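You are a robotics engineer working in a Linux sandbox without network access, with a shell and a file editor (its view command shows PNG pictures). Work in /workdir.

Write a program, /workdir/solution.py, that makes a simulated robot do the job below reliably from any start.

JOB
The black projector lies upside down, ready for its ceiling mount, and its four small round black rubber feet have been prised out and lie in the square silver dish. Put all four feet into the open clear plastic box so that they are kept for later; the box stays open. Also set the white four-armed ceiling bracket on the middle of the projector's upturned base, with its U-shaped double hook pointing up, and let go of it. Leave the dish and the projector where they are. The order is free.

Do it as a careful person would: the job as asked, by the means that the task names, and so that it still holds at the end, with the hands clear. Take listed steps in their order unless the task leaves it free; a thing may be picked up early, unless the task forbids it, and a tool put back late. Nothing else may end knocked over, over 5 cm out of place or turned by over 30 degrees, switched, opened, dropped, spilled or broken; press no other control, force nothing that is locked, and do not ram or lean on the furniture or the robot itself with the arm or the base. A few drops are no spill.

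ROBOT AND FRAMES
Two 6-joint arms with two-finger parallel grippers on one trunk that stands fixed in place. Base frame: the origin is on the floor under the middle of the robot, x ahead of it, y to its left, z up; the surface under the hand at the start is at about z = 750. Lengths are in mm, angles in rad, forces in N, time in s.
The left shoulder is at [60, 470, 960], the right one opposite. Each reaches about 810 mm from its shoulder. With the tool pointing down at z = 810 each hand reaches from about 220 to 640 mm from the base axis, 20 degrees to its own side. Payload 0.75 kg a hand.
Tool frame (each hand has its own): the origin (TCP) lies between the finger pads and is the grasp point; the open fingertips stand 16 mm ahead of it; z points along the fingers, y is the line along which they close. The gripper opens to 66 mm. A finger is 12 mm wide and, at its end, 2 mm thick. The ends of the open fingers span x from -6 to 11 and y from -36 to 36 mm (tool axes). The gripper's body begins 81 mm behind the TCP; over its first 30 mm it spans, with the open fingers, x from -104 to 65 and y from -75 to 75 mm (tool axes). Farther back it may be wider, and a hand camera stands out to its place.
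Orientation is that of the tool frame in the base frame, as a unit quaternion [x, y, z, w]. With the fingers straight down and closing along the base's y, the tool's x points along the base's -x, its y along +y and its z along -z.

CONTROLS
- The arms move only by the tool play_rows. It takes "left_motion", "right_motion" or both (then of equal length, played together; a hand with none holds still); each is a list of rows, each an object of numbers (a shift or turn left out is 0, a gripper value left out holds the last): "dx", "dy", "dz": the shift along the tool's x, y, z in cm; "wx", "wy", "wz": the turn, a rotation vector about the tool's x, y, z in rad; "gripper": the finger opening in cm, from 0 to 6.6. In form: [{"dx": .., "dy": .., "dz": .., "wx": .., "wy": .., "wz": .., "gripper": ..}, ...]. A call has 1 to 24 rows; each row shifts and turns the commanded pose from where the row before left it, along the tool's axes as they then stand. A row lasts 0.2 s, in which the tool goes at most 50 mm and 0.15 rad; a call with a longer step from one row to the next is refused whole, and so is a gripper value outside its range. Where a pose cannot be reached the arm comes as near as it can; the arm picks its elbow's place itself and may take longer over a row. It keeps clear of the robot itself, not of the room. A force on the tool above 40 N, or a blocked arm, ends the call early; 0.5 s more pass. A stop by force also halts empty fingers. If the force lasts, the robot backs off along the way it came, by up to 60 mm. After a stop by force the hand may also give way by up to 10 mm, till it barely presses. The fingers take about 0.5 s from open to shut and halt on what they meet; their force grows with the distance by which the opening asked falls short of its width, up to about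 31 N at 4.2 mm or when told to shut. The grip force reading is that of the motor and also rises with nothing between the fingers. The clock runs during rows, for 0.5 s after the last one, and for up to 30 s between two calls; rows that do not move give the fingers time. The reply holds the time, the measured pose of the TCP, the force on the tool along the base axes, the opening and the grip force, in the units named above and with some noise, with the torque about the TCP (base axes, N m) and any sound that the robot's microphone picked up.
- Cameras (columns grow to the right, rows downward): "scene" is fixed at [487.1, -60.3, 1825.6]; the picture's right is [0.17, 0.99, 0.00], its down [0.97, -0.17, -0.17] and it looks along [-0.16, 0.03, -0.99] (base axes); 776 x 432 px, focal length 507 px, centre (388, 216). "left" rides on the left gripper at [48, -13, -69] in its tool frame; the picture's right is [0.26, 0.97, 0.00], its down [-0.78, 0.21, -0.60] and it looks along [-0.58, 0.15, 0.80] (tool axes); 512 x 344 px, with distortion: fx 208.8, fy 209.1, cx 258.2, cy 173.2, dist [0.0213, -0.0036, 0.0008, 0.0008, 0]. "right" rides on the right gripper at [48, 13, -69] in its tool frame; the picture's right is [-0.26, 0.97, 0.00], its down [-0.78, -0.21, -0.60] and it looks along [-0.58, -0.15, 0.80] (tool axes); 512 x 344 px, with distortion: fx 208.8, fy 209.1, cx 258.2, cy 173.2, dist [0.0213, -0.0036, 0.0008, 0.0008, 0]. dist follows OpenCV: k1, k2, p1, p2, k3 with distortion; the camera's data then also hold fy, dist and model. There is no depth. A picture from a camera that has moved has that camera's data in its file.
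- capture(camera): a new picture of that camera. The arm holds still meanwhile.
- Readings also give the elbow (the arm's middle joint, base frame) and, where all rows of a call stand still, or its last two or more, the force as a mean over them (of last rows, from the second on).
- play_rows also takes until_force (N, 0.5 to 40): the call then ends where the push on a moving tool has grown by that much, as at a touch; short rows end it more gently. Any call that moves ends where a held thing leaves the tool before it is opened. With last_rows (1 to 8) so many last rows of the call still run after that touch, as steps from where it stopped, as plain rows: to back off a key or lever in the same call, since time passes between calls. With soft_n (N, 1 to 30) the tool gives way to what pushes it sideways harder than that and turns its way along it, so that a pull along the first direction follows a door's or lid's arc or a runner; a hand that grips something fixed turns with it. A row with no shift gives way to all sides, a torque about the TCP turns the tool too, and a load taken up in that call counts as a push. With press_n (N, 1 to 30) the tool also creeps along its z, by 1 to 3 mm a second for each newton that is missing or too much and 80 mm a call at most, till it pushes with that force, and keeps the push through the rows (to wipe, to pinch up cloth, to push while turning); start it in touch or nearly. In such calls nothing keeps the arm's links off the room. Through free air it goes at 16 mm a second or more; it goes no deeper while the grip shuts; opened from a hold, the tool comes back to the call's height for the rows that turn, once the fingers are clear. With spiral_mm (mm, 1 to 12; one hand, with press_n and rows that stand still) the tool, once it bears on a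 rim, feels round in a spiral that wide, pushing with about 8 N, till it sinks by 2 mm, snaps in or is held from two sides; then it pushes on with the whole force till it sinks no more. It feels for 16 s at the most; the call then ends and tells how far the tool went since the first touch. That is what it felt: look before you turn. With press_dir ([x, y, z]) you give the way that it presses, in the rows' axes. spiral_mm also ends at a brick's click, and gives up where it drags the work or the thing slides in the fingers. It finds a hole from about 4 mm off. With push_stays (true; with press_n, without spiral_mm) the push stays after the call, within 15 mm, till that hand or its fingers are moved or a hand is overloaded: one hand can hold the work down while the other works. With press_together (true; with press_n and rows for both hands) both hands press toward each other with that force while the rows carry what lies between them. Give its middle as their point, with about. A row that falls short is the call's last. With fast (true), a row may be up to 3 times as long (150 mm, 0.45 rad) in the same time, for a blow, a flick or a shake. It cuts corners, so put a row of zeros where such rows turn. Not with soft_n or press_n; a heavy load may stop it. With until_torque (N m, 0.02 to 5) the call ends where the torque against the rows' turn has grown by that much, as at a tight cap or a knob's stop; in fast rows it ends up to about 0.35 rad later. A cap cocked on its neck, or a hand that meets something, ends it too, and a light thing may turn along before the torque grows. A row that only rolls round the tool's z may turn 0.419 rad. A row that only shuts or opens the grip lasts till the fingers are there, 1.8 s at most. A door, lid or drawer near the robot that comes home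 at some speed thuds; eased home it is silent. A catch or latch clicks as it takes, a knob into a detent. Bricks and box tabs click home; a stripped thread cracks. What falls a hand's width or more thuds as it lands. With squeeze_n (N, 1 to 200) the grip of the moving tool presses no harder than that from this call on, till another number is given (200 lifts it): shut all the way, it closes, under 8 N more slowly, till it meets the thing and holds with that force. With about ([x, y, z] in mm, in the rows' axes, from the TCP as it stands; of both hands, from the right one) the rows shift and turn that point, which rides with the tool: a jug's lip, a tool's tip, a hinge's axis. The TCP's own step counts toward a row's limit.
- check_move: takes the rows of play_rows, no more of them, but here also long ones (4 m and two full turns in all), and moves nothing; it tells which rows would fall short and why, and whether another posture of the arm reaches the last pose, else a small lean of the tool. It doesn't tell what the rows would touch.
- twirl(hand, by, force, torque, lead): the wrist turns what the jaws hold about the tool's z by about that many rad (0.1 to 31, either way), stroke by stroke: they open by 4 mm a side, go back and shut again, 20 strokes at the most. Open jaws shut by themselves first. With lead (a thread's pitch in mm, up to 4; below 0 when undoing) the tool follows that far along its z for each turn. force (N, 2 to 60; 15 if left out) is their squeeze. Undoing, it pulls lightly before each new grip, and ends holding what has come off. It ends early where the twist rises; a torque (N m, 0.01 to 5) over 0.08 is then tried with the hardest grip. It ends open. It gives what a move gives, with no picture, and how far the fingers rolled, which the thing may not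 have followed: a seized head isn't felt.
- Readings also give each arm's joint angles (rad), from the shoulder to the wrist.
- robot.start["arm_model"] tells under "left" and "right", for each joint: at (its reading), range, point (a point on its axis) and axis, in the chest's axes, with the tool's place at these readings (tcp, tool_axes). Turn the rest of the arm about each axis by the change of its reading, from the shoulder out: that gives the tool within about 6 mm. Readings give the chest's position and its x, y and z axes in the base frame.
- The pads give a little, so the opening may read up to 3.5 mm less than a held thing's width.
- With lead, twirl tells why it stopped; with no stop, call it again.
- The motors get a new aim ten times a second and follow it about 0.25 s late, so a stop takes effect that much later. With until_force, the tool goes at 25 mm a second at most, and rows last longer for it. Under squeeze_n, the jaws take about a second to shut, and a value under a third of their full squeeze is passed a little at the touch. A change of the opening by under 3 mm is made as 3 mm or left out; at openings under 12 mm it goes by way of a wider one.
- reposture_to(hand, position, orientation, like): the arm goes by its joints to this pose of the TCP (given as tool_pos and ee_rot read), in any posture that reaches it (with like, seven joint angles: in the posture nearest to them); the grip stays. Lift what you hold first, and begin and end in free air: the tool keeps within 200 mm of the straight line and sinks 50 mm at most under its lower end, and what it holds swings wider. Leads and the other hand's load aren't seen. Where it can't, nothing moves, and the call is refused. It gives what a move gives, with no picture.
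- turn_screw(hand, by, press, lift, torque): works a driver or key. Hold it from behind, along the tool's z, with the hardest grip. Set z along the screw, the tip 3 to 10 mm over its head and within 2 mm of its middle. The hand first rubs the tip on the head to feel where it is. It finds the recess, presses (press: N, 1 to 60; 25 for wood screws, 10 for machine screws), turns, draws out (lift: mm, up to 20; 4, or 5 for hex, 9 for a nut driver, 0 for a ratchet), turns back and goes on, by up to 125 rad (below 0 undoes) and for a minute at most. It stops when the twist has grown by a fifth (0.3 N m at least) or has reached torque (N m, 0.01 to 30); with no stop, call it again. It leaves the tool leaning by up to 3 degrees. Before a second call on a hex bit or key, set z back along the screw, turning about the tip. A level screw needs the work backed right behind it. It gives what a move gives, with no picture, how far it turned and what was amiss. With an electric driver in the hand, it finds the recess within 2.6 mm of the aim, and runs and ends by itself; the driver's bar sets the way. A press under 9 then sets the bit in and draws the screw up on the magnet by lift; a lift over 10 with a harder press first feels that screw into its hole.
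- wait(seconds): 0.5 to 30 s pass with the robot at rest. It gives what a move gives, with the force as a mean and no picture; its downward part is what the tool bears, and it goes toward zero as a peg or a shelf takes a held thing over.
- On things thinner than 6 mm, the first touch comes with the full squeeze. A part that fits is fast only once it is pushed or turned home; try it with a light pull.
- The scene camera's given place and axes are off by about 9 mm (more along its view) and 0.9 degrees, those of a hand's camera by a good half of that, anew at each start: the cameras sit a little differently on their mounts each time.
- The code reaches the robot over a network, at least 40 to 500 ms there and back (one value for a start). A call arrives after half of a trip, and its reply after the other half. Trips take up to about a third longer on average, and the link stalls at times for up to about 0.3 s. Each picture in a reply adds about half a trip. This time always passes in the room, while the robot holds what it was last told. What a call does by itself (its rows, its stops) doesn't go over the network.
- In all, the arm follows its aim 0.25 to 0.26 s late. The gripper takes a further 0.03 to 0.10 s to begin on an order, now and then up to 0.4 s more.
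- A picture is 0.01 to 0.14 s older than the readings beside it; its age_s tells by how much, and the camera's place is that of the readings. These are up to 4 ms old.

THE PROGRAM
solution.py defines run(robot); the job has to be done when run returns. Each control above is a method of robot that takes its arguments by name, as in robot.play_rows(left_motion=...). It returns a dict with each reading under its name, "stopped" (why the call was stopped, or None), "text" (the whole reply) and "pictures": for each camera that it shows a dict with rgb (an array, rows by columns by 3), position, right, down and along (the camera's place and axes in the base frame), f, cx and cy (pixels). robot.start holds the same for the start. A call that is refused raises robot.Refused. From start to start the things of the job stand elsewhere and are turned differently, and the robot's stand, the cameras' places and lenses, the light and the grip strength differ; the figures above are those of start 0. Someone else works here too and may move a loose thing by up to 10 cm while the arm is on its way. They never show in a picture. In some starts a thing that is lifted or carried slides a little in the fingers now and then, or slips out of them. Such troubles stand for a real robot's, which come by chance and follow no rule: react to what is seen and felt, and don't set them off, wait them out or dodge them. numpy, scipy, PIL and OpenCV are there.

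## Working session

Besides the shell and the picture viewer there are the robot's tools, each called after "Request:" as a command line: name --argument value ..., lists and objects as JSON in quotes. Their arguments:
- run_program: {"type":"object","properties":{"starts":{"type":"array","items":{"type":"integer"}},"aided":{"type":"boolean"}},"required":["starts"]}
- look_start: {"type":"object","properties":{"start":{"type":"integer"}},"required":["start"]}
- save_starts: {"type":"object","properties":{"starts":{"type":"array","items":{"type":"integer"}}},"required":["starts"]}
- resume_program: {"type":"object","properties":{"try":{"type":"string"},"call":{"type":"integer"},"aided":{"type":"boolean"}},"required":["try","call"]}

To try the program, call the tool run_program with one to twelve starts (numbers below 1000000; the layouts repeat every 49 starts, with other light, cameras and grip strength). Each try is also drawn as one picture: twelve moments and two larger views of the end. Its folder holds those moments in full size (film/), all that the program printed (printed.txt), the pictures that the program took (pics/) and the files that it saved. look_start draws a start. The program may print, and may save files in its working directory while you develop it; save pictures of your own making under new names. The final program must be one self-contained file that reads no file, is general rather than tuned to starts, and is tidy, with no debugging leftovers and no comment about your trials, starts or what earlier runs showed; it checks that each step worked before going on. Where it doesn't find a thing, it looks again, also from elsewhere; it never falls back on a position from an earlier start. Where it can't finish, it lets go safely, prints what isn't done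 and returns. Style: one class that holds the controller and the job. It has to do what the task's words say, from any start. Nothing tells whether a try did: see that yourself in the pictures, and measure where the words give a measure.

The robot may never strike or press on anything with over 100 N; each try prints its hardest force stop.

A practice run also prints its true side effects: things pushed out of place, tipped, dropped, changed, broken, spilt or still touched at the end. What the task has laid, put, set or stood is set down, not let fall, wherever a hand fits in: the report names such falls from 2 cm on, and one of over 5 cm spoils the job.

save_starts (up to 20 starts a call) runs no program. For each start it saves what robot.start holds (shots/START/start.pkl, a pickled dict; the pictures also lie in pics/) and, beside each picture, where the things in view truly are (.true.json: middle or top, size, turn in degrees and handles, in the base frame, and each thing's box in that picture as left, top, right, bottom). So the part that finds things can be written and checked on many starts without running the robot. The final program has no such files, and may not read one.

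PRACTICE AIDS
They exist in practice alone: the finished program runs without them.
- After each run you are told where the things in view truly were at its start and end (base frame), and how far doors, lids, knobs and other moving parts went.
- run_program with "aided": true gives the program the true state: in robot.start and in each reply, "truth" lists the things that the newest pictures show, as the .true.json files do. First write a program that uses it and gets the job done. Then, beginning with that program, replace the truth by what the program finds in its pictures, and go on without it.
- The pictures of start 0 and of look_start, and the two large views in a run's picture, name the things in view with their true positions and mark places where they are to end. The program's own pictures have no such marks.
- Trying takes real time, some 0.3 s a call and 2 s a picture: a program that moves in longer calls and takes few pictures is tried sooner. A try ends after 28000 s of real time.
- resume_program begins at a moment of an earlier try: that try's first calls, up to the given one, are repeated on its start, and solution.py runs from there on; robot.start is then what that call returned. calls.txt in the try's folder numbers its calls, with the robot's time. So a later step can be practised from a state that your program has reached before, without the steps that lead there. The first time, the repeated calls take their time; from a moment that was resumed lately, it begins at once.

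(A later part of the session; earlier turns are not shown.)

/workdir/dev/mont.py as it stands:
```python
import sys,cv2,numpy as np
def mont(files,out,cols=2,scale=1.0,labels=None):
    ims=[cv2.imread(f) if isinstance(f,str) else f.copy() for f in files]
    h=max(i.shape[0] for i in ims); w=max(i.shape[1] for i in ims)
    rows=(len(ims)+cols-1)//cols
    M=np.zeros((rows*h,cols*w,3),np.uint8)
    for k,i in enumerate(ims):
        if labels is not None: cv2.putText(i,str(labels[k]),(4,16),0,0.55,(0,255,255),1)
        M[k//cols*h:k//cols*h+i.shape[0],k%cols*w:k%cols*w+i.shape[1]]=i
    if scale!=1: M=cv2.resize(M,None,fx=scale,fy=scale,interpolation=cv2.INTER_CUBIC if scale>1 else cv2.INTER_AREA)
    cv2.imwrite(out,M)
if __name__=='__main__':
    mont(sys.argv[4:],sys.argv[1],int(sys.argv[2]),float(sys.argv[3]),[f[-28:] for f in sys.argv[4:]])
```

View /tmp/m.png

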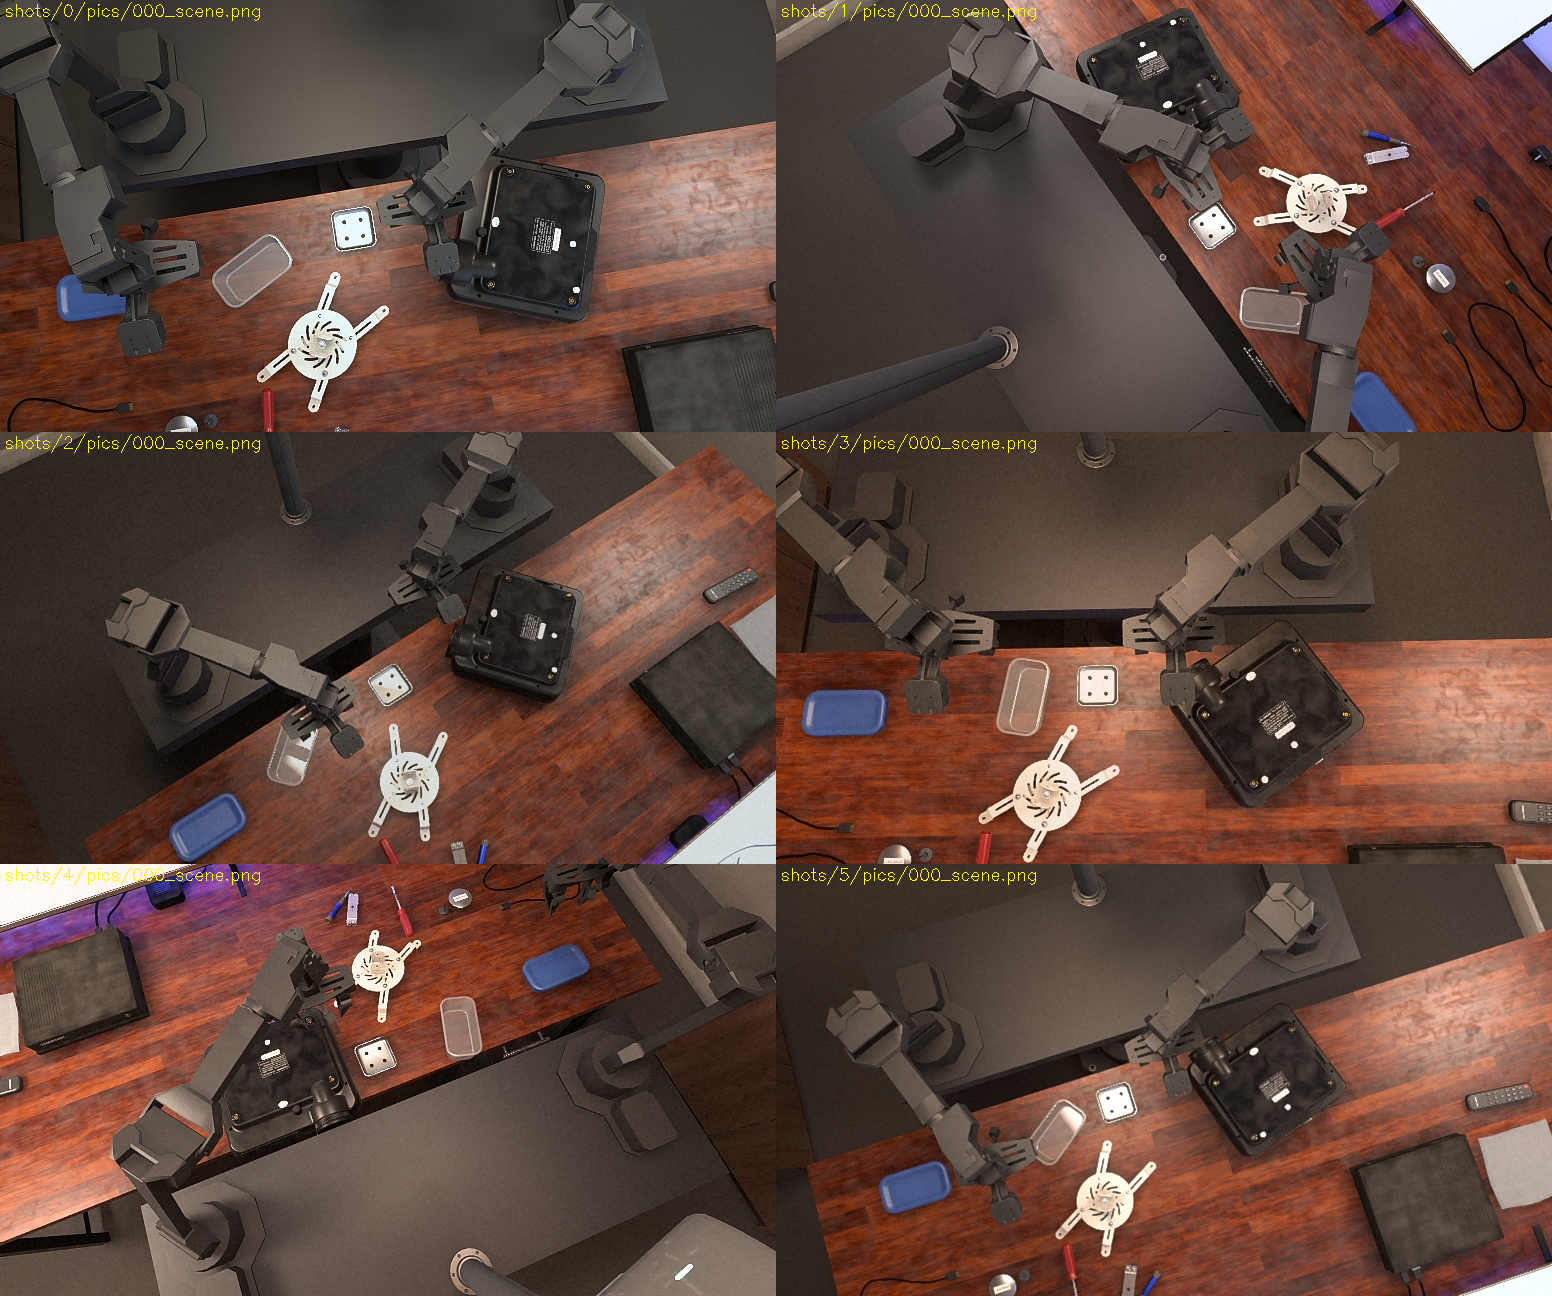

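View /tmp/m2.png

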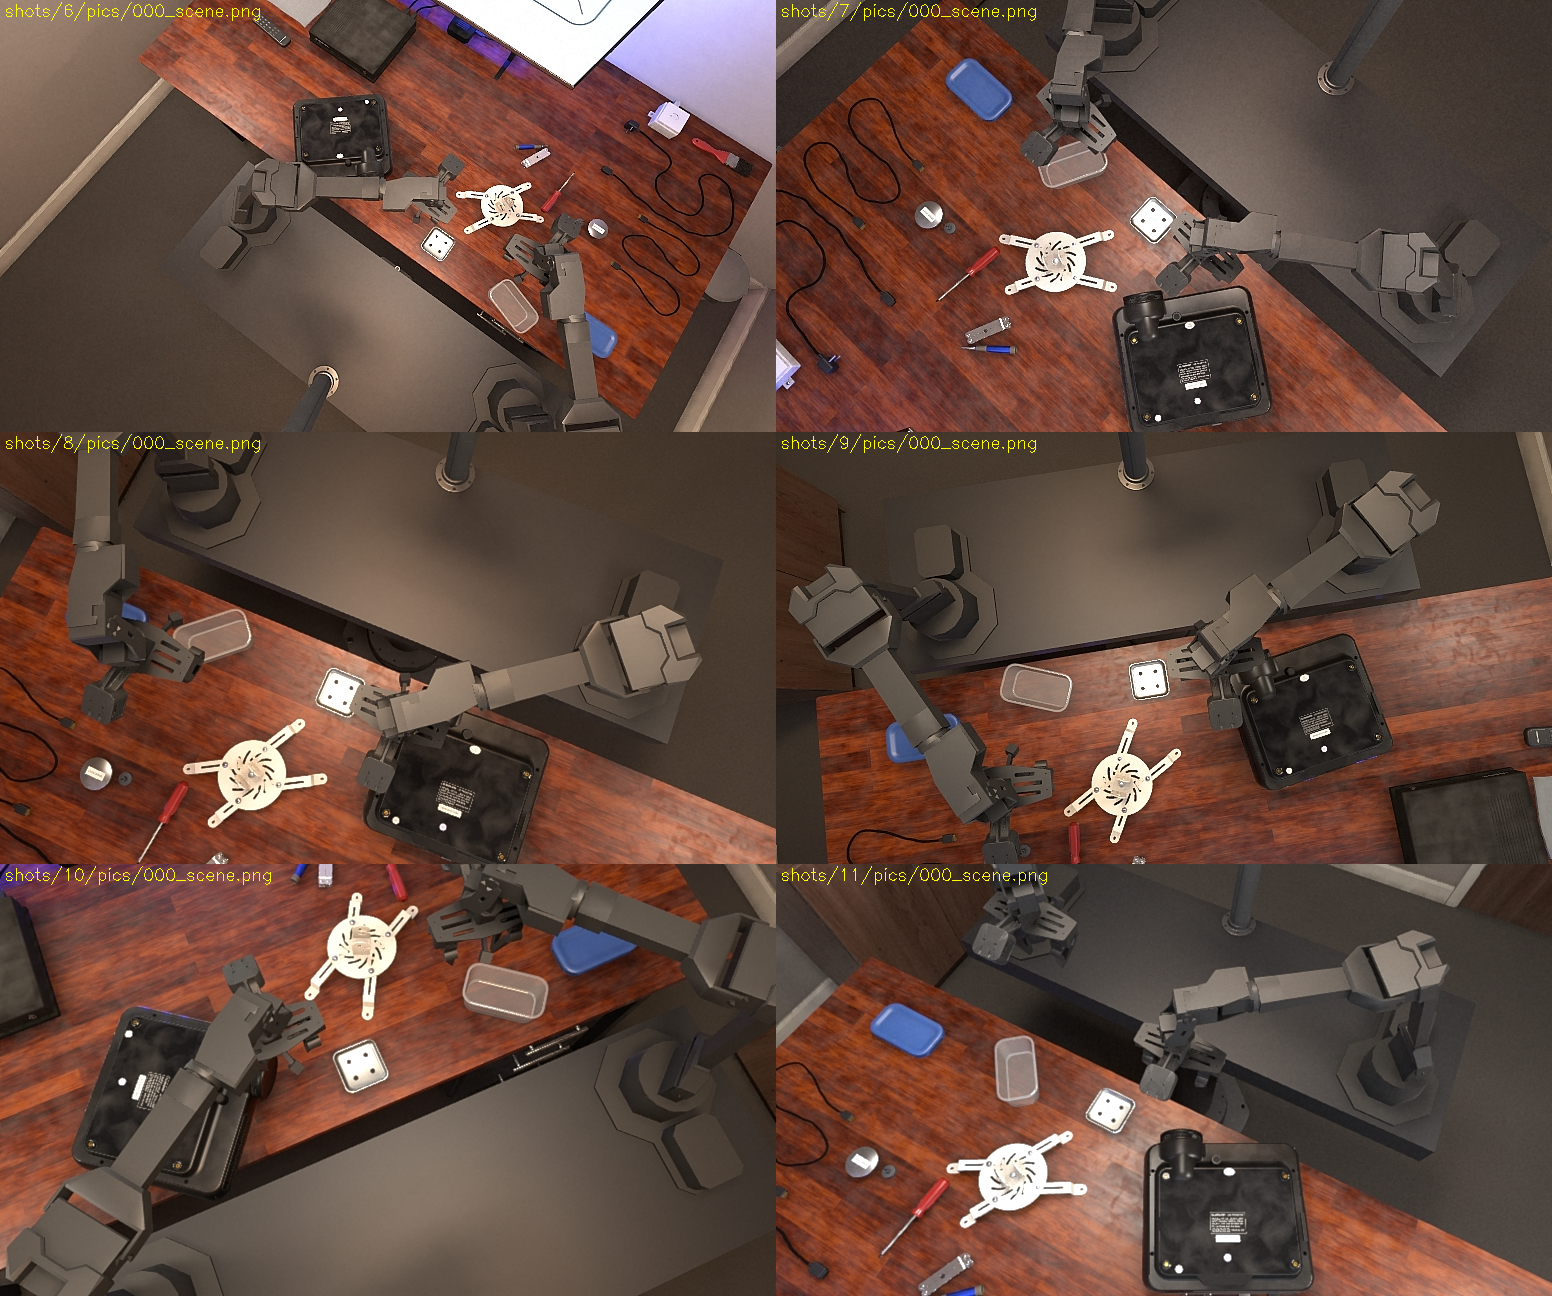

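Request:
look_start --start 11

```text
t: 0.0
left_tool_pos: [339.6, 100.2, 995.3]
left_ee_rot: [0.001, 1.0, 0.006, -0.004]
left_ft_force: [-0.6, 0.0, -0.2]
left_wrist_torque: [0.01, 0.0, 0.03]
left_grip_width: 66.0
left_gripper_force: 0.1
left_joint angles: [0.923, 0.382, 0.0, 1.258, 0.0, 1.515, 0.922]
left_elbow: [161.0, 336.0, 1216.1]
right_tool_pos: [294.9, -196.4, 1114.5]
right_ee_rot: [-0.001, 1.0, -0.004, -0.003]
right_ft_force: [0.5, -0.6, -0.3]
right_wrist_torque: [0.01, -0.02, -0.01]
right_grip_width: 66.0
right_gripper_force: 0.0
right_joint angles: [0.862, 0.028, 0.0, 1.356, 0.0, 1.768, 0.86]
right_elbow: [104.2, -419.1, 1257.8]
chest position: [0.1, 0.0, 959.9]
chest axes: [[1.0, 0.0, 0.0], [0.0, 1.0, 0.0], [0.0, 0.0, 1.0]]
pictures: runs/003_start11/pics/000_scene.png, runs/003_start11/pics/000_right.png, runs/003_start11/pics/000_left.png
```

```bash
cd /workdir; python3 -c "
import cv2
i=cv2.imread('shots/11/pics/000_scene.png')
cv2.imwrite('/tmp/m.png',cv2.resize(i[150:432,150:560],None,fx=3.5,fy=3.5,interpolation=cv2.INTER_CUBIC))
"; python3 dev/mont.py /tmp/m2.png 3 1 shots/{1,3,11}/pics/000_left.png shots/{1,3,11}/pics/000_right.png shots/{12,18,27}/pics/000_right.png
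```

```text
(no output)
```

View /tmp/m.png

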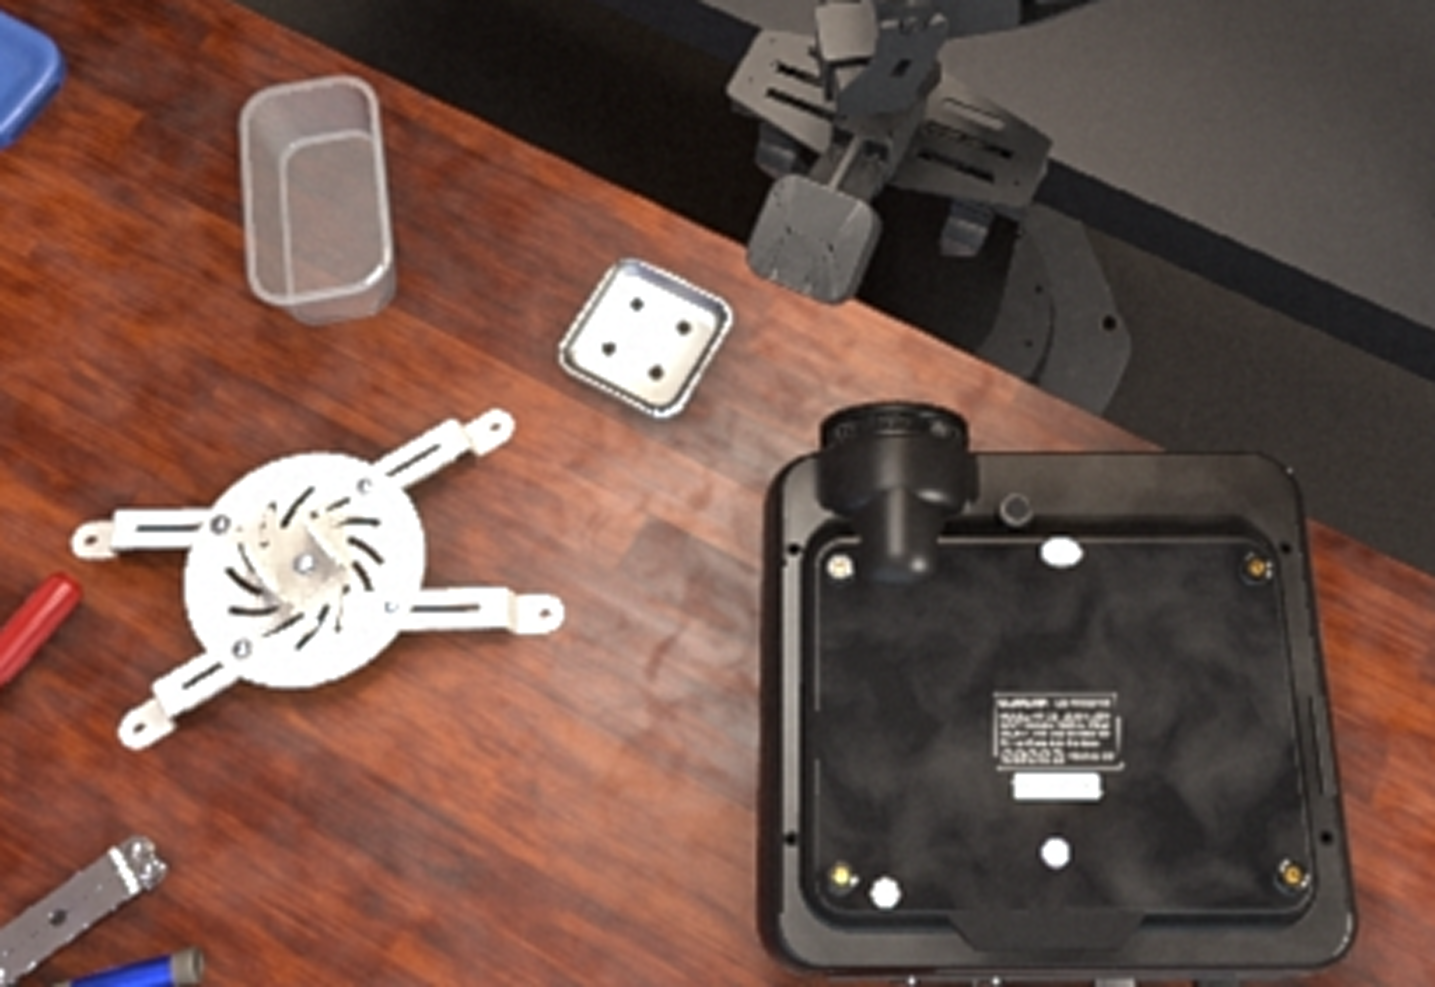

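View /tmp/m2.png

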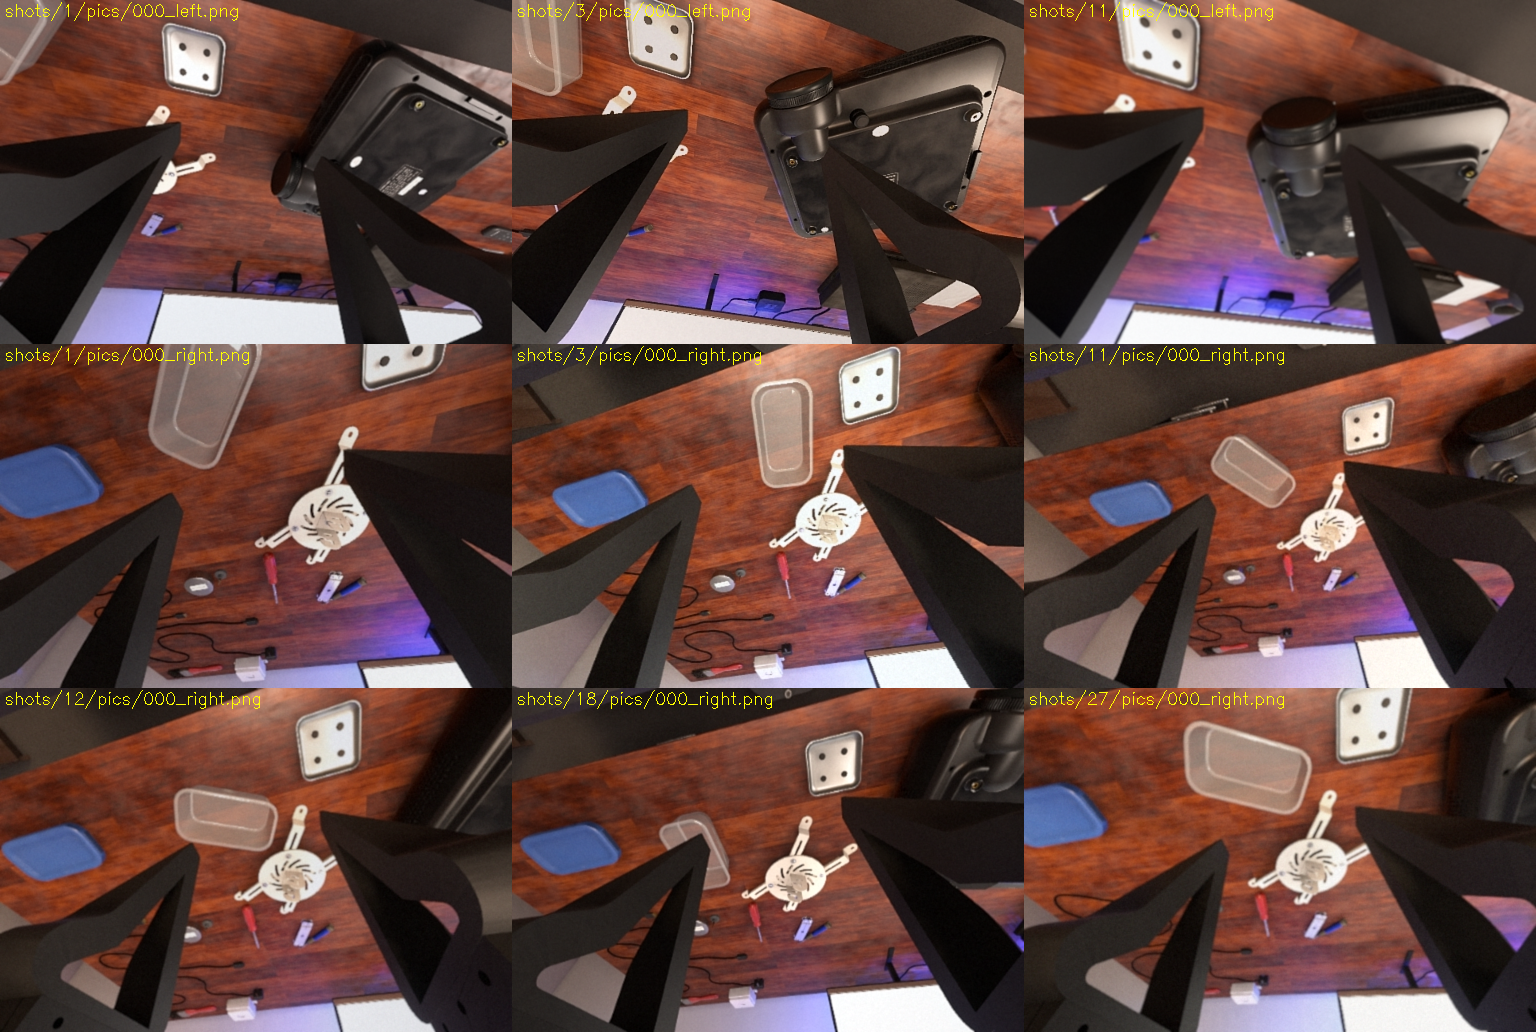

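View /workdir/runs/003_start11/pics/000_scene.png

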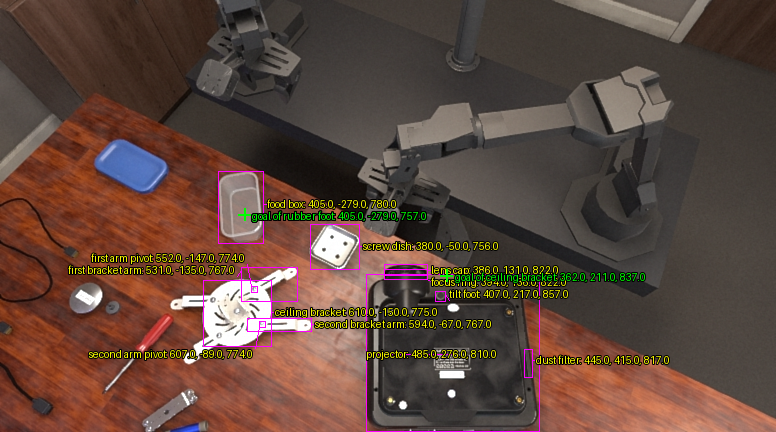

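```bash
cd /workdir; ls -R runs | head -30; python3 -c "
import json,os
names={}
for s in os.listdir('shots'):
  for c in ['scene','left','right']:
    for t in json.load(open(f'shots/{s}/pics/000_{c}.true.json'))['things']:
        names.setdefault(t['name'],[]).append((s,t))
for n,v in names.items(): print(n,len(v),v[0])
"
python3 -c "
import pickle,numpy as np
from scipy.spatial.transform import Rotation as R
for s in range(8):
  st=pickle.load(open(f'/workdir/shots/{s}/start.pkl','rb'))
  for h in ['left','right']:
    p=st['pictures'][h]; Rm=R.from_quat(st[h+'_ee_rot']).as_matrix()
    print(s,h,np.round(Rm.T@(p['position']-st[h+'_tool_pos']),1),np.round(Rm.T@p['along'],3),np.round(Rm.T@p['right'],3),p['f'],p['fy'],p['cx'],p['cy'],p['dist'])
"
```

```text
runs:
003_start11

runs/003_start11:
pics

runs/003_start11/pics:
000_left.json
000_left.png
000_right.json
000_right.png
000_scene.json
000_scene.png
rubber foot 384 ('3', {'name': 'rubber foot', 'centre': [312.0, 18.0, 756.0], 'size': [10.0, 10.0, 5.0], 'yaw': -90.0, 'tilt': 0, 'foot_top_z': [754.0, 759.0]})
food box 105 ('3', {'name': 'food box', 'centre': [358.0, -150.0, 780.0], 'size': [162.0, 90.0, 61.0], 'yaw': 170.0, 'tilt': 0, 'foot_top_z': [750.0, 811.0], 'box': [220, 225, 275, 304]})
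ceiling bracket 105 ('3', {'name': 'ceiling bracket', 'centre': [560.0, -100.0, 775.0], 'size': [141.0, 141.0, 3.0], 'yaw': -90.0, 'tilt': 0, 'foot_top_z': [774.0, 776.0], 'box': [237, 328, 305, 399]})
projector 105 ('3', {'name': 'projector', 'centre': [400.0, 356.0, 810.0], 'size': [320.0, 281.0, 120.0], 'yaw': -56.0, 'tilt': 0, 'foot_top_z': [750.0, 870.0], 'box': [393, 188, 589, 377]})
screw dish 105 ('3', {'name': 'screw dish', 'centre': [330.0, 0.0, 756.0], 'size': [90.0, 90.0, 12.0], 'yaw': -90.0, 'tilt': 0, 'foot_top_z': [750.0, 762.0], 'box': [301, 233, 342, 274]})
tilt foot 105 ('3', {'name': 'tilt foot', 'centre': [329.0, 290.0, 857.0], 'size': [18.0, 18.0, 18.0], 'yaw': -56.0, 'tilt': 0, 'foot_top_z': [848.0, 866.0], 'box': [454, 237, 463, 247]})
lens cap 99 ('3', {'name': 'lens cap', 'centre': [316.0, 202.0, 822.0], 'size': [90.0, 90.0, 8.0], 'yaw': -56.0, 'tilt': 90, 'foot_top_z': [777.0, 867.0], 'box': [412, 226, 432, 238]})
focus ring 99 ('3', {'name': 'focus ring', 'centre': [324.0, 207.0, 822.0], 'handles': [[324.0, 208.0, 822.0]], 'moves': 'turns', 'axis': [-0.83, -0.56, 0.0], 'pivot': [329.0, 211.0, 822.0], 'now': 20.0, 'shut_open': [0.0, 120.0], 'box': [416, 229, 435, 243]})
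first bracket arm 105 ('3', {'name': 'first bracket arm', 'centre': [481.0, -85.0, 767.0], 'handles': [[462.0, -75.0, 770.0]], 'moves': 'slides', 'axis': [-0.88, 0.48, 0.0], 'now': 0.0, 'shut_open': [-46.0, 24.0], 'box': [265, 293, 301, 349]})
first arm pivot 90 ('3', {'name': 'first arm pivot', 'centre': [502.0, -97.0, 774.0], 'handles': [[462.0, -75.0, 770.0]], 'moves': 'turns', 'axis': [0.0, 0.0, 1.0], 'pivot': [502.0, -97.0, 750.0], 'now': 0.0, 'shut_open': [-60.0, 40.0], 'box': [270, 331, 277, 337]})
bracket yoke 87 ('3', {'name': 'bracket yoke', 'centre': [560.0, -99.0, 792.0], 'handles': [[560.0, -100.0, 811.0]], 'moves': 'turns', 'axis': [0.0, 0.0, 1.0], 'pivot': [560.0, -100.0, 776.0], 'now': 0.0, 'shut_open': [0.0, 360.0], 'box': [255, 351, 283, 376]})
fourth arm pivot 63 ('3', {'name': 'fourth arm pivot', 'centre': [563.0, -160.0, 774.0], 'handles': [[586.0, -202.0, 770.0]], 'moves': 'turns', 'axis': [0.0, 0.0, 1.0], 'pivot': [563.0, -160.0, 750.0], 'now': -0.0, 'shut_open': [-60.0, 40.0], 'box': [239, 362, 245, 368]})
dust filter 30 ('3', {'name': 'dust filter', 'centre': [345.0, 491.0, 817.0], 'size': [7.0, 51.0, 74.0], 'yaw': -56.0, 'tilt': 0, 'foot_top_z': [780.0, 855.0], 'handles': [[345.0, 491.0, 852.0]], 'box': [548, 238, 567, 260]})
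fourth bracket arm 39 ('23', {'name': 'fourth bracket arm', 'centre': [576.0, -233.0, 767.0], 'handles': [[586.0, -252.0, 770.0]], 'moves': 'slides', 'axis': [0.49, -0.87, 0.0], 'now': 0.0, 'shut_open': [-48.0, 22.0], 'box': [324, 348, 361, 396]})
second bracket arm 69 ('33', {'name': 'second bracket arm', 'centre': [494.0, -67.0, 767.0], 'handles': [[484.0, -48.0, 770.0]], 'moves': 'slides', 'axis': [-0.49, 0.87, 0.0], 'now': -0.0, 'shut_open': [-48.0, 22.0], 'box': [319, 91, 352, 140]})
second arm pivot 57 ('33', {'name': 'second arm pivot', 'centre': [507.0, -89.0, 774.0], 'handles': [[484.0, -48.0, 770.0]], 'moves': 'turns', 'axis': [0.0, 0.0, 1.0], 'pivot': [507.0, -89.0, 750.0], 'now': 0.0, 'shut_open': [-60.0, 40.0], 'box': [337, 101, 344, 108]})
third arm pivot 6 ('5', {'name': 'third arm pivot', 'centre': [618.0, -203.0, 774.0], 'handles': [[648.0, -220.0, 770.0]], 'moves': 'turns', 'axis': [0.0, 0.0, 1.0], 'pivot': [618.0, -203.0, 750.0], 'now': -0.0, 'shut_open': [-60.0, 40.0]})
third bracket arm 9 ('9', {'name': 'third bracket arm', 'centre': [579.0, -159.0, 767.0], 'handles': [[598.0, -170.0, 770.0]], 'moves': 'slides', 'axis': [0.88, -0.48, 0.0], 'now': -0.0, 'shut_open': [-34.0, 36.0], 'box': [334, 361, 359, 411]})
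lid 6 ('4', {'name': 'lid', 'centre': [380.0, -550.0, 763.0], 'size': [170.0, 98.0, 17.0], 'yaw': -90.0, 'tilt': 3, 'foot_top_z': [750.0, 777.0], 'box': [522, 80, 589, 129]})
video lead plug 3 ('4', {'name': 'video lead plug', 'centre': [620.0, -520.0, 755.0], 'size': [19.0, 10.0, 31.0], 'yaw': 0.0, 'tilt': 90, 'foot_top_z': [750.0, 759.0], 'box': [499, 38, 513, 47]})
tin lid 3 ('34', {'name': 'tin lid', 'centre': [635.0, -505.0, 770.0], 'size': [69.0, 67.0, 8.0], 'yaw': -90.0, 'tilt': 0, 'foot_top_z': [766.0, 774.0]})
0 left [ 47.8 -12.4 -69. ] [-0.576  0.153  0.803] [0.257 0.966 0.   ] 208.8 209.1 258.2 173.2 [ 0.0213 -0.0036  0.0008  0.0008  0.    ]
0 right [ 48.6  13.1 -68.7] [-0.578 -0.151  0.802] [-0.255  0.967 -0.001] 208.8 209.1 258.2 173.2 [ 0.0213 -0.0036  0.0008  0.0008  0.    ]
1 left [ 47.7 -13.  -69.3] [-0.574  0.153  0.804] [ 0.255  0.967 -0.002] 208.8 209.1 258.2 173.2 [ 0.0213 -0.0036  0.0008  0.0008  0.    ]
1 right [ 47.9  12.1 -69. ] [-0.575 -0.153  0.803] [-0.257  0.967  0.001] 208.8 209.1 258.2 173.2 [ 0.0213 -0.0036  0.0008  0.0008  0.    ]
2 left [ 47.4 -13.  -68.9] [-0.576  0.152  0.803] [ 0.255  0.967 -0.   ] 208.8 209.1 258.2 173.2 [ 0.0213 -0.0036  0.0008  0.0008  0.    ]
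2 right [ 46.8  11.4 -68.7] [-0.577 -0.153  0.803] [-0.257  0.967 -0.   ] 208.8 209.1 258.2 173.2 [ 0.0213 -0.0036  0.0008  0.0008  0.    ]
3 left [ 47.9 -12.2 -68.9] [-0.577  0.152  0.803] [0.256 0.967 0.001] 208.8 209.1 258.2 173.2 [ 0.0213 -0.0036  0.0008  0.0008  0.    ]
3 right [ 48.7  13.6 -69.1] [-0.577 -0.152  0.803] [-0.256  0.967 -0.001] 208.8 209.1 258.2 173.2 [ 0.0213 -0.0036  0.0008  0.0008  0.    ]
4 left [ 47.3 -12.8 -68.9] [-0.576  0.153  0.803] [0.256 0.967 0.   ] 208.8 209.1 258.2 173.2 [ 0.0213 -0.0036  0.0008  0.0008  0.    ]
4 right [ 46.5  12.4 -68.6] [-0.578 -0.154  0.802] [-0.257  0.966  0.001] 208.8 209.1 258.2 173.2 [ 0.0213 -0.0036  0.0008  0.0008  0.    ]
5 left [ 48.1 -12.7 -69. ] [-0.577  0.154  0.802] [ 0.258  0.966 -0.001] 208.8 209.1 258.2 173.2 [ 0.0213 -0.0036  0.0008  0.0008  0.    ]
5 right [ 48.8  12.9 -68.9] [-0.578 -0.152  0.802] [-0.256  0.967 -0.001] 208.8 209.1 258.2 173.2 [ 0.0213 -0.0036  0.0008  0.0008  0.    ]
6 left [ 47.8 -12.8 -68.9] [-0.576  0.153  0.803] [ 0.256  0.967 -0.   ] 208.8 209.1 258.2 173.2 [ 0.0213 -0.0036  0.0008  0.0008  0.    ]
6 right [ 47.5  12.2 -69. ] [-0.576 -0.155  0.803] [-0.257  0.966  0.002] 208.8 209.1 258.2 173.2 [ 0.0213 -0.0036  0.0008  0.0008  0.    ]
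7 left [ 47.5 -12.9 -69. ] [-0.577  0.152  0.802] [0.255 0.967 0.001] 208.8 209.1 258.2 173.2 [ 0.0213 -0.0036  0.0008  0.0008  0.    ]
7 right [ 46.8  12.5 -68.9] [-0.576 -0.153  0.803] [-0.256  0.967  0.001] 208.8 209.1 258.2 173.2 [ 0.0213 -0.0036  0.0008  0.0008  0.    ]
```

```bash
cd /workdir; cat > dev/base.py <<'E'
import numpy as np, pickle, cv2
from scipy.spatial.transform import Rotation as Rot
DOWN=np.diag([-1.,1.,-1.])
def ori(yaw=0,tilt=0):
    return Rot.from_euler('z',yaw,degrees=True).as_matrix()@Rot.from_euler('y',-tilt,degrees=True).as_matrix()@DOWN
class B:
    def __init__(s,robot):
        s.r=robot; s.last=robot.start; s.log=[]
        s.cmd={h:s.pose(h) for h in('left','right')}
    def pose(s,h): return np.array(s.last[h+'_tool_pos'],float),Rot.from_quat(s.last[h+'_ee_rot']).as_matrix()
    def rows(s,h,p,R,n=None,grip=None,step=40):
        p0,R0=s.cmd[h]; p=np.array(p,float)
        w=Rot.from_matrix(R0.T@R).as_rotvec()
        n=n or max(1,int(np.ceil(max(np.linalg.norm(p-p0)/step,np.linalg.norm(w)/0.13))))
        out=[]
        for k in range(n):
            Rk=R0@Rot.from_rotvec(w*k/n).as_matrix(); d=Rk.T@(p-p0)/n/10
            row=dict(dx=d[0],dy=d[1],dz=d[2],wx=w[0]/n,wy=w[1]/n,wz=w[2]/n)
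            if grip is not None: row['gripper']=grip/10
            out.append({a:float(b) for a,b in row.items()})
        return out
    def go(s,h,p=None,R=None,grip=None,still=0,step=40,**kw):
        p=s.cmd[h][0] if p is None else np.array(p,float); R=s.cmd[h][1] if R is None else R
        rows=s.rows(h,p,R,grip=grip,step=step)+[{'dx':0.}]*still
        for i in range(0,len(rows),24):
            s.last=s.r.play_rows(**{h+'_motion':rows[i:i+24]},**kw)
        s.cmd[h]=(p,R); s.show(h)
    def show(s,h):
        p,R=s.cmd[h]; q,Q=s.pose(h); L=s.last
        print(h,'t',L['t'],'cmd',np.round(p,1),'err',np.round(q-p,1),np.round(np.degrees(Rot.from_matrix(Q@R.T).as_rotvec()),1),'F',L[h+'_ft_force'],'g',L[h+'_grip_width'],L[h+'_gripper_force'],L['stopped'],list(L.get('pictures',{})))
    def cap(s,c,tag=''):
        r=s.r.capture(camera=c); s.log.append((tag,c,r,dict(s.last,pictures=None))); return r
    def save(s): pickle.dump(s.log,open('log.pkl','wb'))
E
cat dev/base.py > solution.py; cat >> solution.py <<'E'
def run(robot):
    b=B(robot)
    T={}
    for t in robot.start['truth']: T.setdefault(t['name'],[]).append(t)
    br=np.array(T['ceiling bracket'][0]['centre']); di=np.array(T['screw dish'][0]['centre']); pr=np.array(T['projector'][0]['centre'])
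    try:
        b.go('right'); print(b.last['text']); b.go('right'); b.go('right')
        b.go('left',[300,500,1100],ori(0))
        b.go('right',[300,-500,1100],ori(0))
        r=b.cap('scene'); print(r['text'],r.keys())
        for yaw,tilt,off in [(0,0,[-60,0,110]),(0,0,[-30,0,70]),(0,30,[-40,0,70]),(45,30,[-30,-30,70]),(90,30,[0,-40,70]),(90,0,[-10,-40,70])]:
            b.go('right',br+off,ori(yaw,tilt)); b.cap('right','br')
        b.go('right',di+[0,0,160],ori(30)); b.cap('right','dish')
        b.go('right',di+[0,0,80],ori(30)); b.cap('right','dish')
        b.go('right',di+[0,0,50],ori(30)); b.cap('right','dish')
        for g in (40,22,0):
            b.go('right',grip=g); b.cap('right','dish')
        b.go('right',[300,-400,1000],ori(0))
        b.go('left',pr+[0,0,220],ori(-30)); b.cap('left','pr')
        b.go('left',pr+[60,-30,200],ori(-30,-20)); b.cap('left','pr')
        b.go('left',grip=0); b.cap('left','pr')
    finally: b.save()
E
```

```text
(no output)
```

Request:
run_program --starts '[0]' --aided true

```text
start 0: the program ran to its end; ended at 50 s after 37 calls; force stops 0; side effects: none; picture: runs/004_start0/film.png
truly, at the start (base frame, mm): rubber foot middle [312.0, -82.0, 756.0], turned -90.0 degrees; food box middle [388.0, -316.0, 780.0], turned 119.0 degrees; rubber foot middle [348.0, -82.0, 756.0], turned -90.0 degrees; rubber foot middle [348.0, -118.0, 756.0], turned -90.0 degrees; ceiling bracket middle [560.0, -200.0, 775.0], turned -90.0 degrees; projector middle [411.0, 249.0, 810.0], turned -21.0 degrees; screw dish middle [330.0, -100.0, 756.0], turned -90.0 degrees; tilt foot middle [391.0, 153.0, 857.0], turned -21.0 degrees; lens cap middle [431.0, 74.0, 822.0], turned -21.0 degrees; focus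 ring middle [435.0, 84.0, 822.0], turned to 20.0 degrees (shut 0.0, open 120.0); second bracket arm middle [544.0, -117.0, 767.0], slid to -0.0 (shut -48.0, open 22.0); first bracket arm middle [481.0, -185.0, 767.0], slid to 0.0 (shut -46.0, open 24.0); second arm pivot middle [557.0, -140.0, 774.0], turned to 0.0 degrees (shut -60.0, open 40.0); first arm pivot middle [502.0, -197.0, 774.0], turned to 0.0 degrees (shut -60.0, open 40.0); dust filter middle [289.0, 327.0, 817.0], turned -21.0 degrees; bracket yoke middle [560.0, -200.0, 792.0], turned to 0.0 degrees (shut 0.0, open 360.0)
truly, at the end (base frame, mm): rubber foot middle [312.0, -82.0, 756.0], turned -90.0 degrees; food box middle [388.0, -316.0, 780.0], turned 119.0 degrees; rubber foot middle [348.0, -82.0, 756.0], turned -90.0 degrees; rubber foot middle [348.0, -118.0, 756.0], turned -90.0 degrees; ceiling bracket middle [560.0, -200.0, 775.0], turned -90.0 degrees; projector middle [411.0, 249.0, 810.0], turned -21.0 degrees; screw dish middle [330.0, -100.0, 756.0], turned -90.0 degrees; tilt foot middle [391.0, 153.0, 857.0], turned -21.0 degrees; focus ring middle [435.0, 84.0, 822.0], turned to 20.0 degrees (shut 0.0, open 120.0); lens cap middle [431.0, 74.0, 822.0], turned -21.0 degrees; dust filter middle [289.0, 327.0, 817.0], turned -21.0 degrees; lid middle [380.0, -650.0, 763.0], turned -90.0 degrees; first bracket arm middle [481.0, -185.0, 767.0], slid to 0.0 (shut -46.0, open 24.0); first arm pivot middle [502.0, -197.0, 774.0], turned to 0.0 degrees (shut -60.0, open 40.0); fourth arm pivot middle [563.0, -261.0, 774.0], turned to -0.0 degrees (shut -60.0, open 40.0); fourth bracket arm middle [576.0, -283.0, 767.0], slid to 0.0 (shut -48.0, open 22.0)
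truly, parts that move: focus ring turns from 0 (shut) to 120 (open) degrees: 20 at the start, 20 to 20 on the way, 20 at the end; second bracket arm slides from -48 (shut) to 22 (open) mm: -0 at the start, -0 to -0 on the way, -0 at the end; first bracket arm slides from -46 (shut) to 24 (open) mm: 0 at the start, 0 to 0 on the way, 0 at the end; second arm pivot turns from -60 (shut) to 40 (open) degrees: 0 at the start, 0 to 0 on the way, 0 at the end; first arm pivot turns from -60 (shut) to 40 (open) degrees: 0 at the start, 0 to 0 on the way, 0 at the end; bracket yoke turns from 0 (shut) to 360 (open) degrees: 0 at the start, 0 to 0 on the way, 0 at the end; fourth arm pivot turns from -60 (shut) to 40 (open) degrees: -0 at the start, -0 to -0 on the way, -0 at the end; fourth bracket arm slides from -48 (shut) to 22 (open) mm: 0 at the start, 0 to 0 on the way, 0 at the end
oints allow a turn about the tool's z of: [2.618, -3.316]
chest position: [-0.1, 0.1, 960.1]
chest axes: [[1.0, 0.0, 0.0], [0.0, 1.0, 0.0], [0.0, 0.0, 1.0]]
right t 2.1 cmd [ 389.2 -368.2 1090. ] err [0.1 0.1 0. ] [ 0.1  0.  -0. ] F [-0.4, -0.6, -0.1] g 65.9 0.0 None []
right t 3.2 cmd [ 389.2 -368.2 1090. ] err [0.1 0.1 0. ] [ 0.1  0.  -0. ] F [-1.0, 0.6, 0.1] g 65.9 0.1 None []
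left t 6.7 cmd [ 300.  500. 1100.] err [-1.7 -2.5 -7.6] [-0.9  0.9  0. ] F [1.8, 0.1, -6.9] g 65.9 0.2 None []
right t 8.4 cmd [ 300. -500. 1100.] err [ 3.7  0.8 -2. ] [0.3 0.3 0.2] F [11.9, -0.3, 5.0] g 65.9 0.0 None []
taken dict_keys(['stopped', 'text', 'taken', 'truth', 'pictures'])
right t 12.2 cmd [ 500. -200.  885.] err [-0.4 -3.1  4.1] [-0.1  0.1  0.1] F [-17.3, -10.7, -1.9] g 65.9 0.0 None []
right t 14.2 cmd [ 530. -200.  845.] err [-1.5  0.2  4.2] [-0.3  0.5  0.1] F [-19.2, -10.8, 1.0] g 65.9 0.1 None []
right t 16.9 cmd [ 520. -200.  845.] err [ -0.2  -3.7 -14.6] [-1.2  1.6 -0.2] F [16.2, 11.5, -6.9] g 65.9 0.1 None []
right t 20.1 cmd [ 530. -230.  845.] err [ -5.1   0.1 -12.7] [-0.6  1.3  0.3] F [-3.5, -0.9, -6.8] g 65.9 0.0 None []
right t 23.1 cmd [ 560. -240.  845.] err [-1.   1.4  2.9] [-0.1 -0.  -0.2] F [-18.3, -3.7, 1.4] g 65.9 0.3 None []
right t 25.6 cmd [ 550. -240.  845.] err [ 0.6 -1.5  2.7] [ 0.5 -0.3  0. ] F [-21.2, -10.1, 1.1] g 65.9 0.1 None []
right t 29.0 cmd [ 330. -100.  916.] err [  4.3  -0.9 -15. ] [-1.4  0.3  0.3] F [10.5, 14.8, -3.1] g 65.9 0.1 None []
right t 30.9 cmd [ 330. -100.  836.] err [ 2.4 -0.8  6.7] [ 0.  -0.6  0.1] F [2.3, 2.6, 5.3] g 65.9 0.0 None []
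right t 32.7 cmd [ 330. -100.  806.] err [ 2.5 -0.1  6.5] [ 0.  -0.6  0.1] F [2.1, 3.5, 5.5] g 65.9 0.1 None []
right t 34.7 cmd [ 330. -100.  806.] err [ 2.8 -0.6  4.3] [ 0.2 -0.7  0.2] F [2.9, 3.5, 6.5] g 40.0 0.0 None []
right t 36.6 cmd [ 330. -100.  806.] err [ 2.2 -0.5  3.8] [ 0.3 -0.5  0.1] F [0.0, 2.3, 3.1] g 22.1 0.1 None []
right t 38.6 cmd [ 330. -100.  806.] err [ 2.3 -1.4  2.8] [ 0.1 -0.7  0.2] F [0.4, 0.3, 4.1] g 0.0 24.6 None []
right t 42.0 cmd [ 300. -400. 1000.] err [-0.2  3.6 -3.9] [-0.2  0.6  0.5] F [3.2, 1.8, -7.7] g 0.0 24.2 None []
left t 44.6 cmd [ 411.  249. 1030.] err [-2.5  3.6  3.4] [-0.5  0.3  0.2] F [-11.0, 8.8, -4.6] g 65.9 0.0 None []
left t 46.8 cmd [ 471.  219. 1010.] err [-0.9 -0.5  5.4] [-1.  -0.5 -0. ] F [-22.1, 13.1, -8.5] g 65.9 0.0 None []
left t 48.9 cmd [ 471.  219. 1010.] err [0.5 0.6 4.3] [-0.6 -0.1  0.2] F [-1.1, 1.0, 2.4] g 0.0 22.4 None []
```

```bash
cd /workdir; ls runs/004_start0 runs/004_start0/pics; head -30 runs/004_start0/printed.txt; cat runs/004_start0/calls.txt | cut -c1-150 | head -12; python3 dev/mont.py /tmp/m.png 2 1.5 $(ls runs/004_start0/pics/*right.png | sed -n 2,7p);  python3 dev/mont.py /tmp/m2.png 3 1 $(ls runs/004_start0/pics/*right.png | sed -n 8,13p) $(ls runs/004_start0/pics/*left.png | sed -n 2,4p)
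```

```text
runs/004_start0:
calls.txt
film
film.png
log.pkl
pics
printed.txt
solution.py

runs/004_start0/pics:
000_left.json
000_left.png
000_right.json
000_right.png
000_scene.json
000_scene.png
007_scene.json
007_scene.png
009_right.json
009_right.png
012_right.json
012_right.png
014_right.json
014_right.png
017_right.json
017_right.png
019_right.json
019_right.png
022_right.json
022_right.png
024_right.json
024_right.png
027_right.json
027_right.png
029_right.json
029_right.png
031_right.json
031_right.png
034_right.json
034_right.png
036_right.json
036_right.png
040_left.json
040_left.png
042_left.json
042_left.png
045_left.json
045_left.png
right t 1.0 cmd [ 389.2 -368.2 1090. ] err [0.1 0.1 0. ] [0. 0. 0.] F [-1.5, 0.2, 0.0] g 65.9 0.0 None []
t: 1.0
left_tool_pos: [352.9, 28.4, 994.4]
left_ee_rot: [0.001, 1.0, 0.006, -0.003]
left_ft_force: [-1.3, 1.6, -2.2]
left_mean force: [-0.74, 1.36, -1.22]
left_wrist_torque: [-0.21, -0.1, -0.01]
left_grip_width: 65.9
left_gripper_force: 0.1
left_joint angles: [0.984, 0.682, 0.0, 0.757, 0.0, 1.716, 0.983]
left_elbow: [190.1, 274.0, 1155.0]
right_tool_pos: [389.3, -368.1, 1090.0]
right_ee_rot: [-0.001, 1.0, -0.002, -0.004]
right_ft_force: [-1.5, 0.2, 0.0]
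right_mean force: [-0.29, -0.2, -0.17]
right_wrist_torque: [-0.01, 0.09, -0.01]
right_grip_width: 65.9
right_gripper_force: 0.0
right_joint angles: [0.3, -0.04, 0.0, 1.518, 0.0, 1.672, 0.297]
right_elbow: [104.9, -456.0, 1262.1]
right joints allow a turn about the tool's z of: [2.618, -3.316]
chest position: [-0.1, 0.1, 960.1]
chest axes: [[1.0, 0.0, 0.0], [0.0, 1.0, 0.0], [0.0, 0.0, 1.0]]
right t 2.1 cmd [ 389.2 -368.2 1090. ] err [0.1 0.1 0. ] [ 0.1  0.  -0. ] F [-0.4, -0.6, -0.1] g 65.9 0.0 None []
right t 3.2 cmd [ 389.2 -368.2 1090. ] err [0.1 0.1 0. ] [ 0.1  0.  -0. ] F [-1.0, 0.6, 0.1] g 65.9 0.1 None []
left t 6.7 cmd [ 300.  500. 1100.] err [-1.7 -2.5 -7.6] [-0.9  0.9  0. ] F [1.8, 0.1, -6.9] g 65.9 0.2 None []
right t 8.4 cmd [ 300. -500. 1100.] err [ 3.7  0.8 -2. ] [0.3 0.3 0.2] F [11.9, -0.3, 5.0] g 65.9 0.0 None []
taken dict_keys(['stopped', 'text', 'taken', 'truth', 'pictures'])
right t 12.2 cmd [ 500. -200.  885.] err [-0.4 -3.1  4.1] [-0.1  0.1  0.1] F [-17.3, -10.7, -1.9] g 65.9 0.0 None []
right t 14.2 cmd [ 530. -200.  845.] err [-1.5  0.2  4.2] [-0.3  0.5  0.1] F [-19.2, -10.8, 1.0] g 65.9 0.1 None []
1 1.0 s play_rows
2 2.1 s play_rows
3 3.2 s play_rows
4 6.7 s play_rows
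5 8.4 s play_rows
6 8.9 s capture
7 12.2 s play_rows
8 12.6 s capture
9 14.2 s play_rows
10 14.6 s capture
11 16.9 s play_rows
12 17.4 s capture
```

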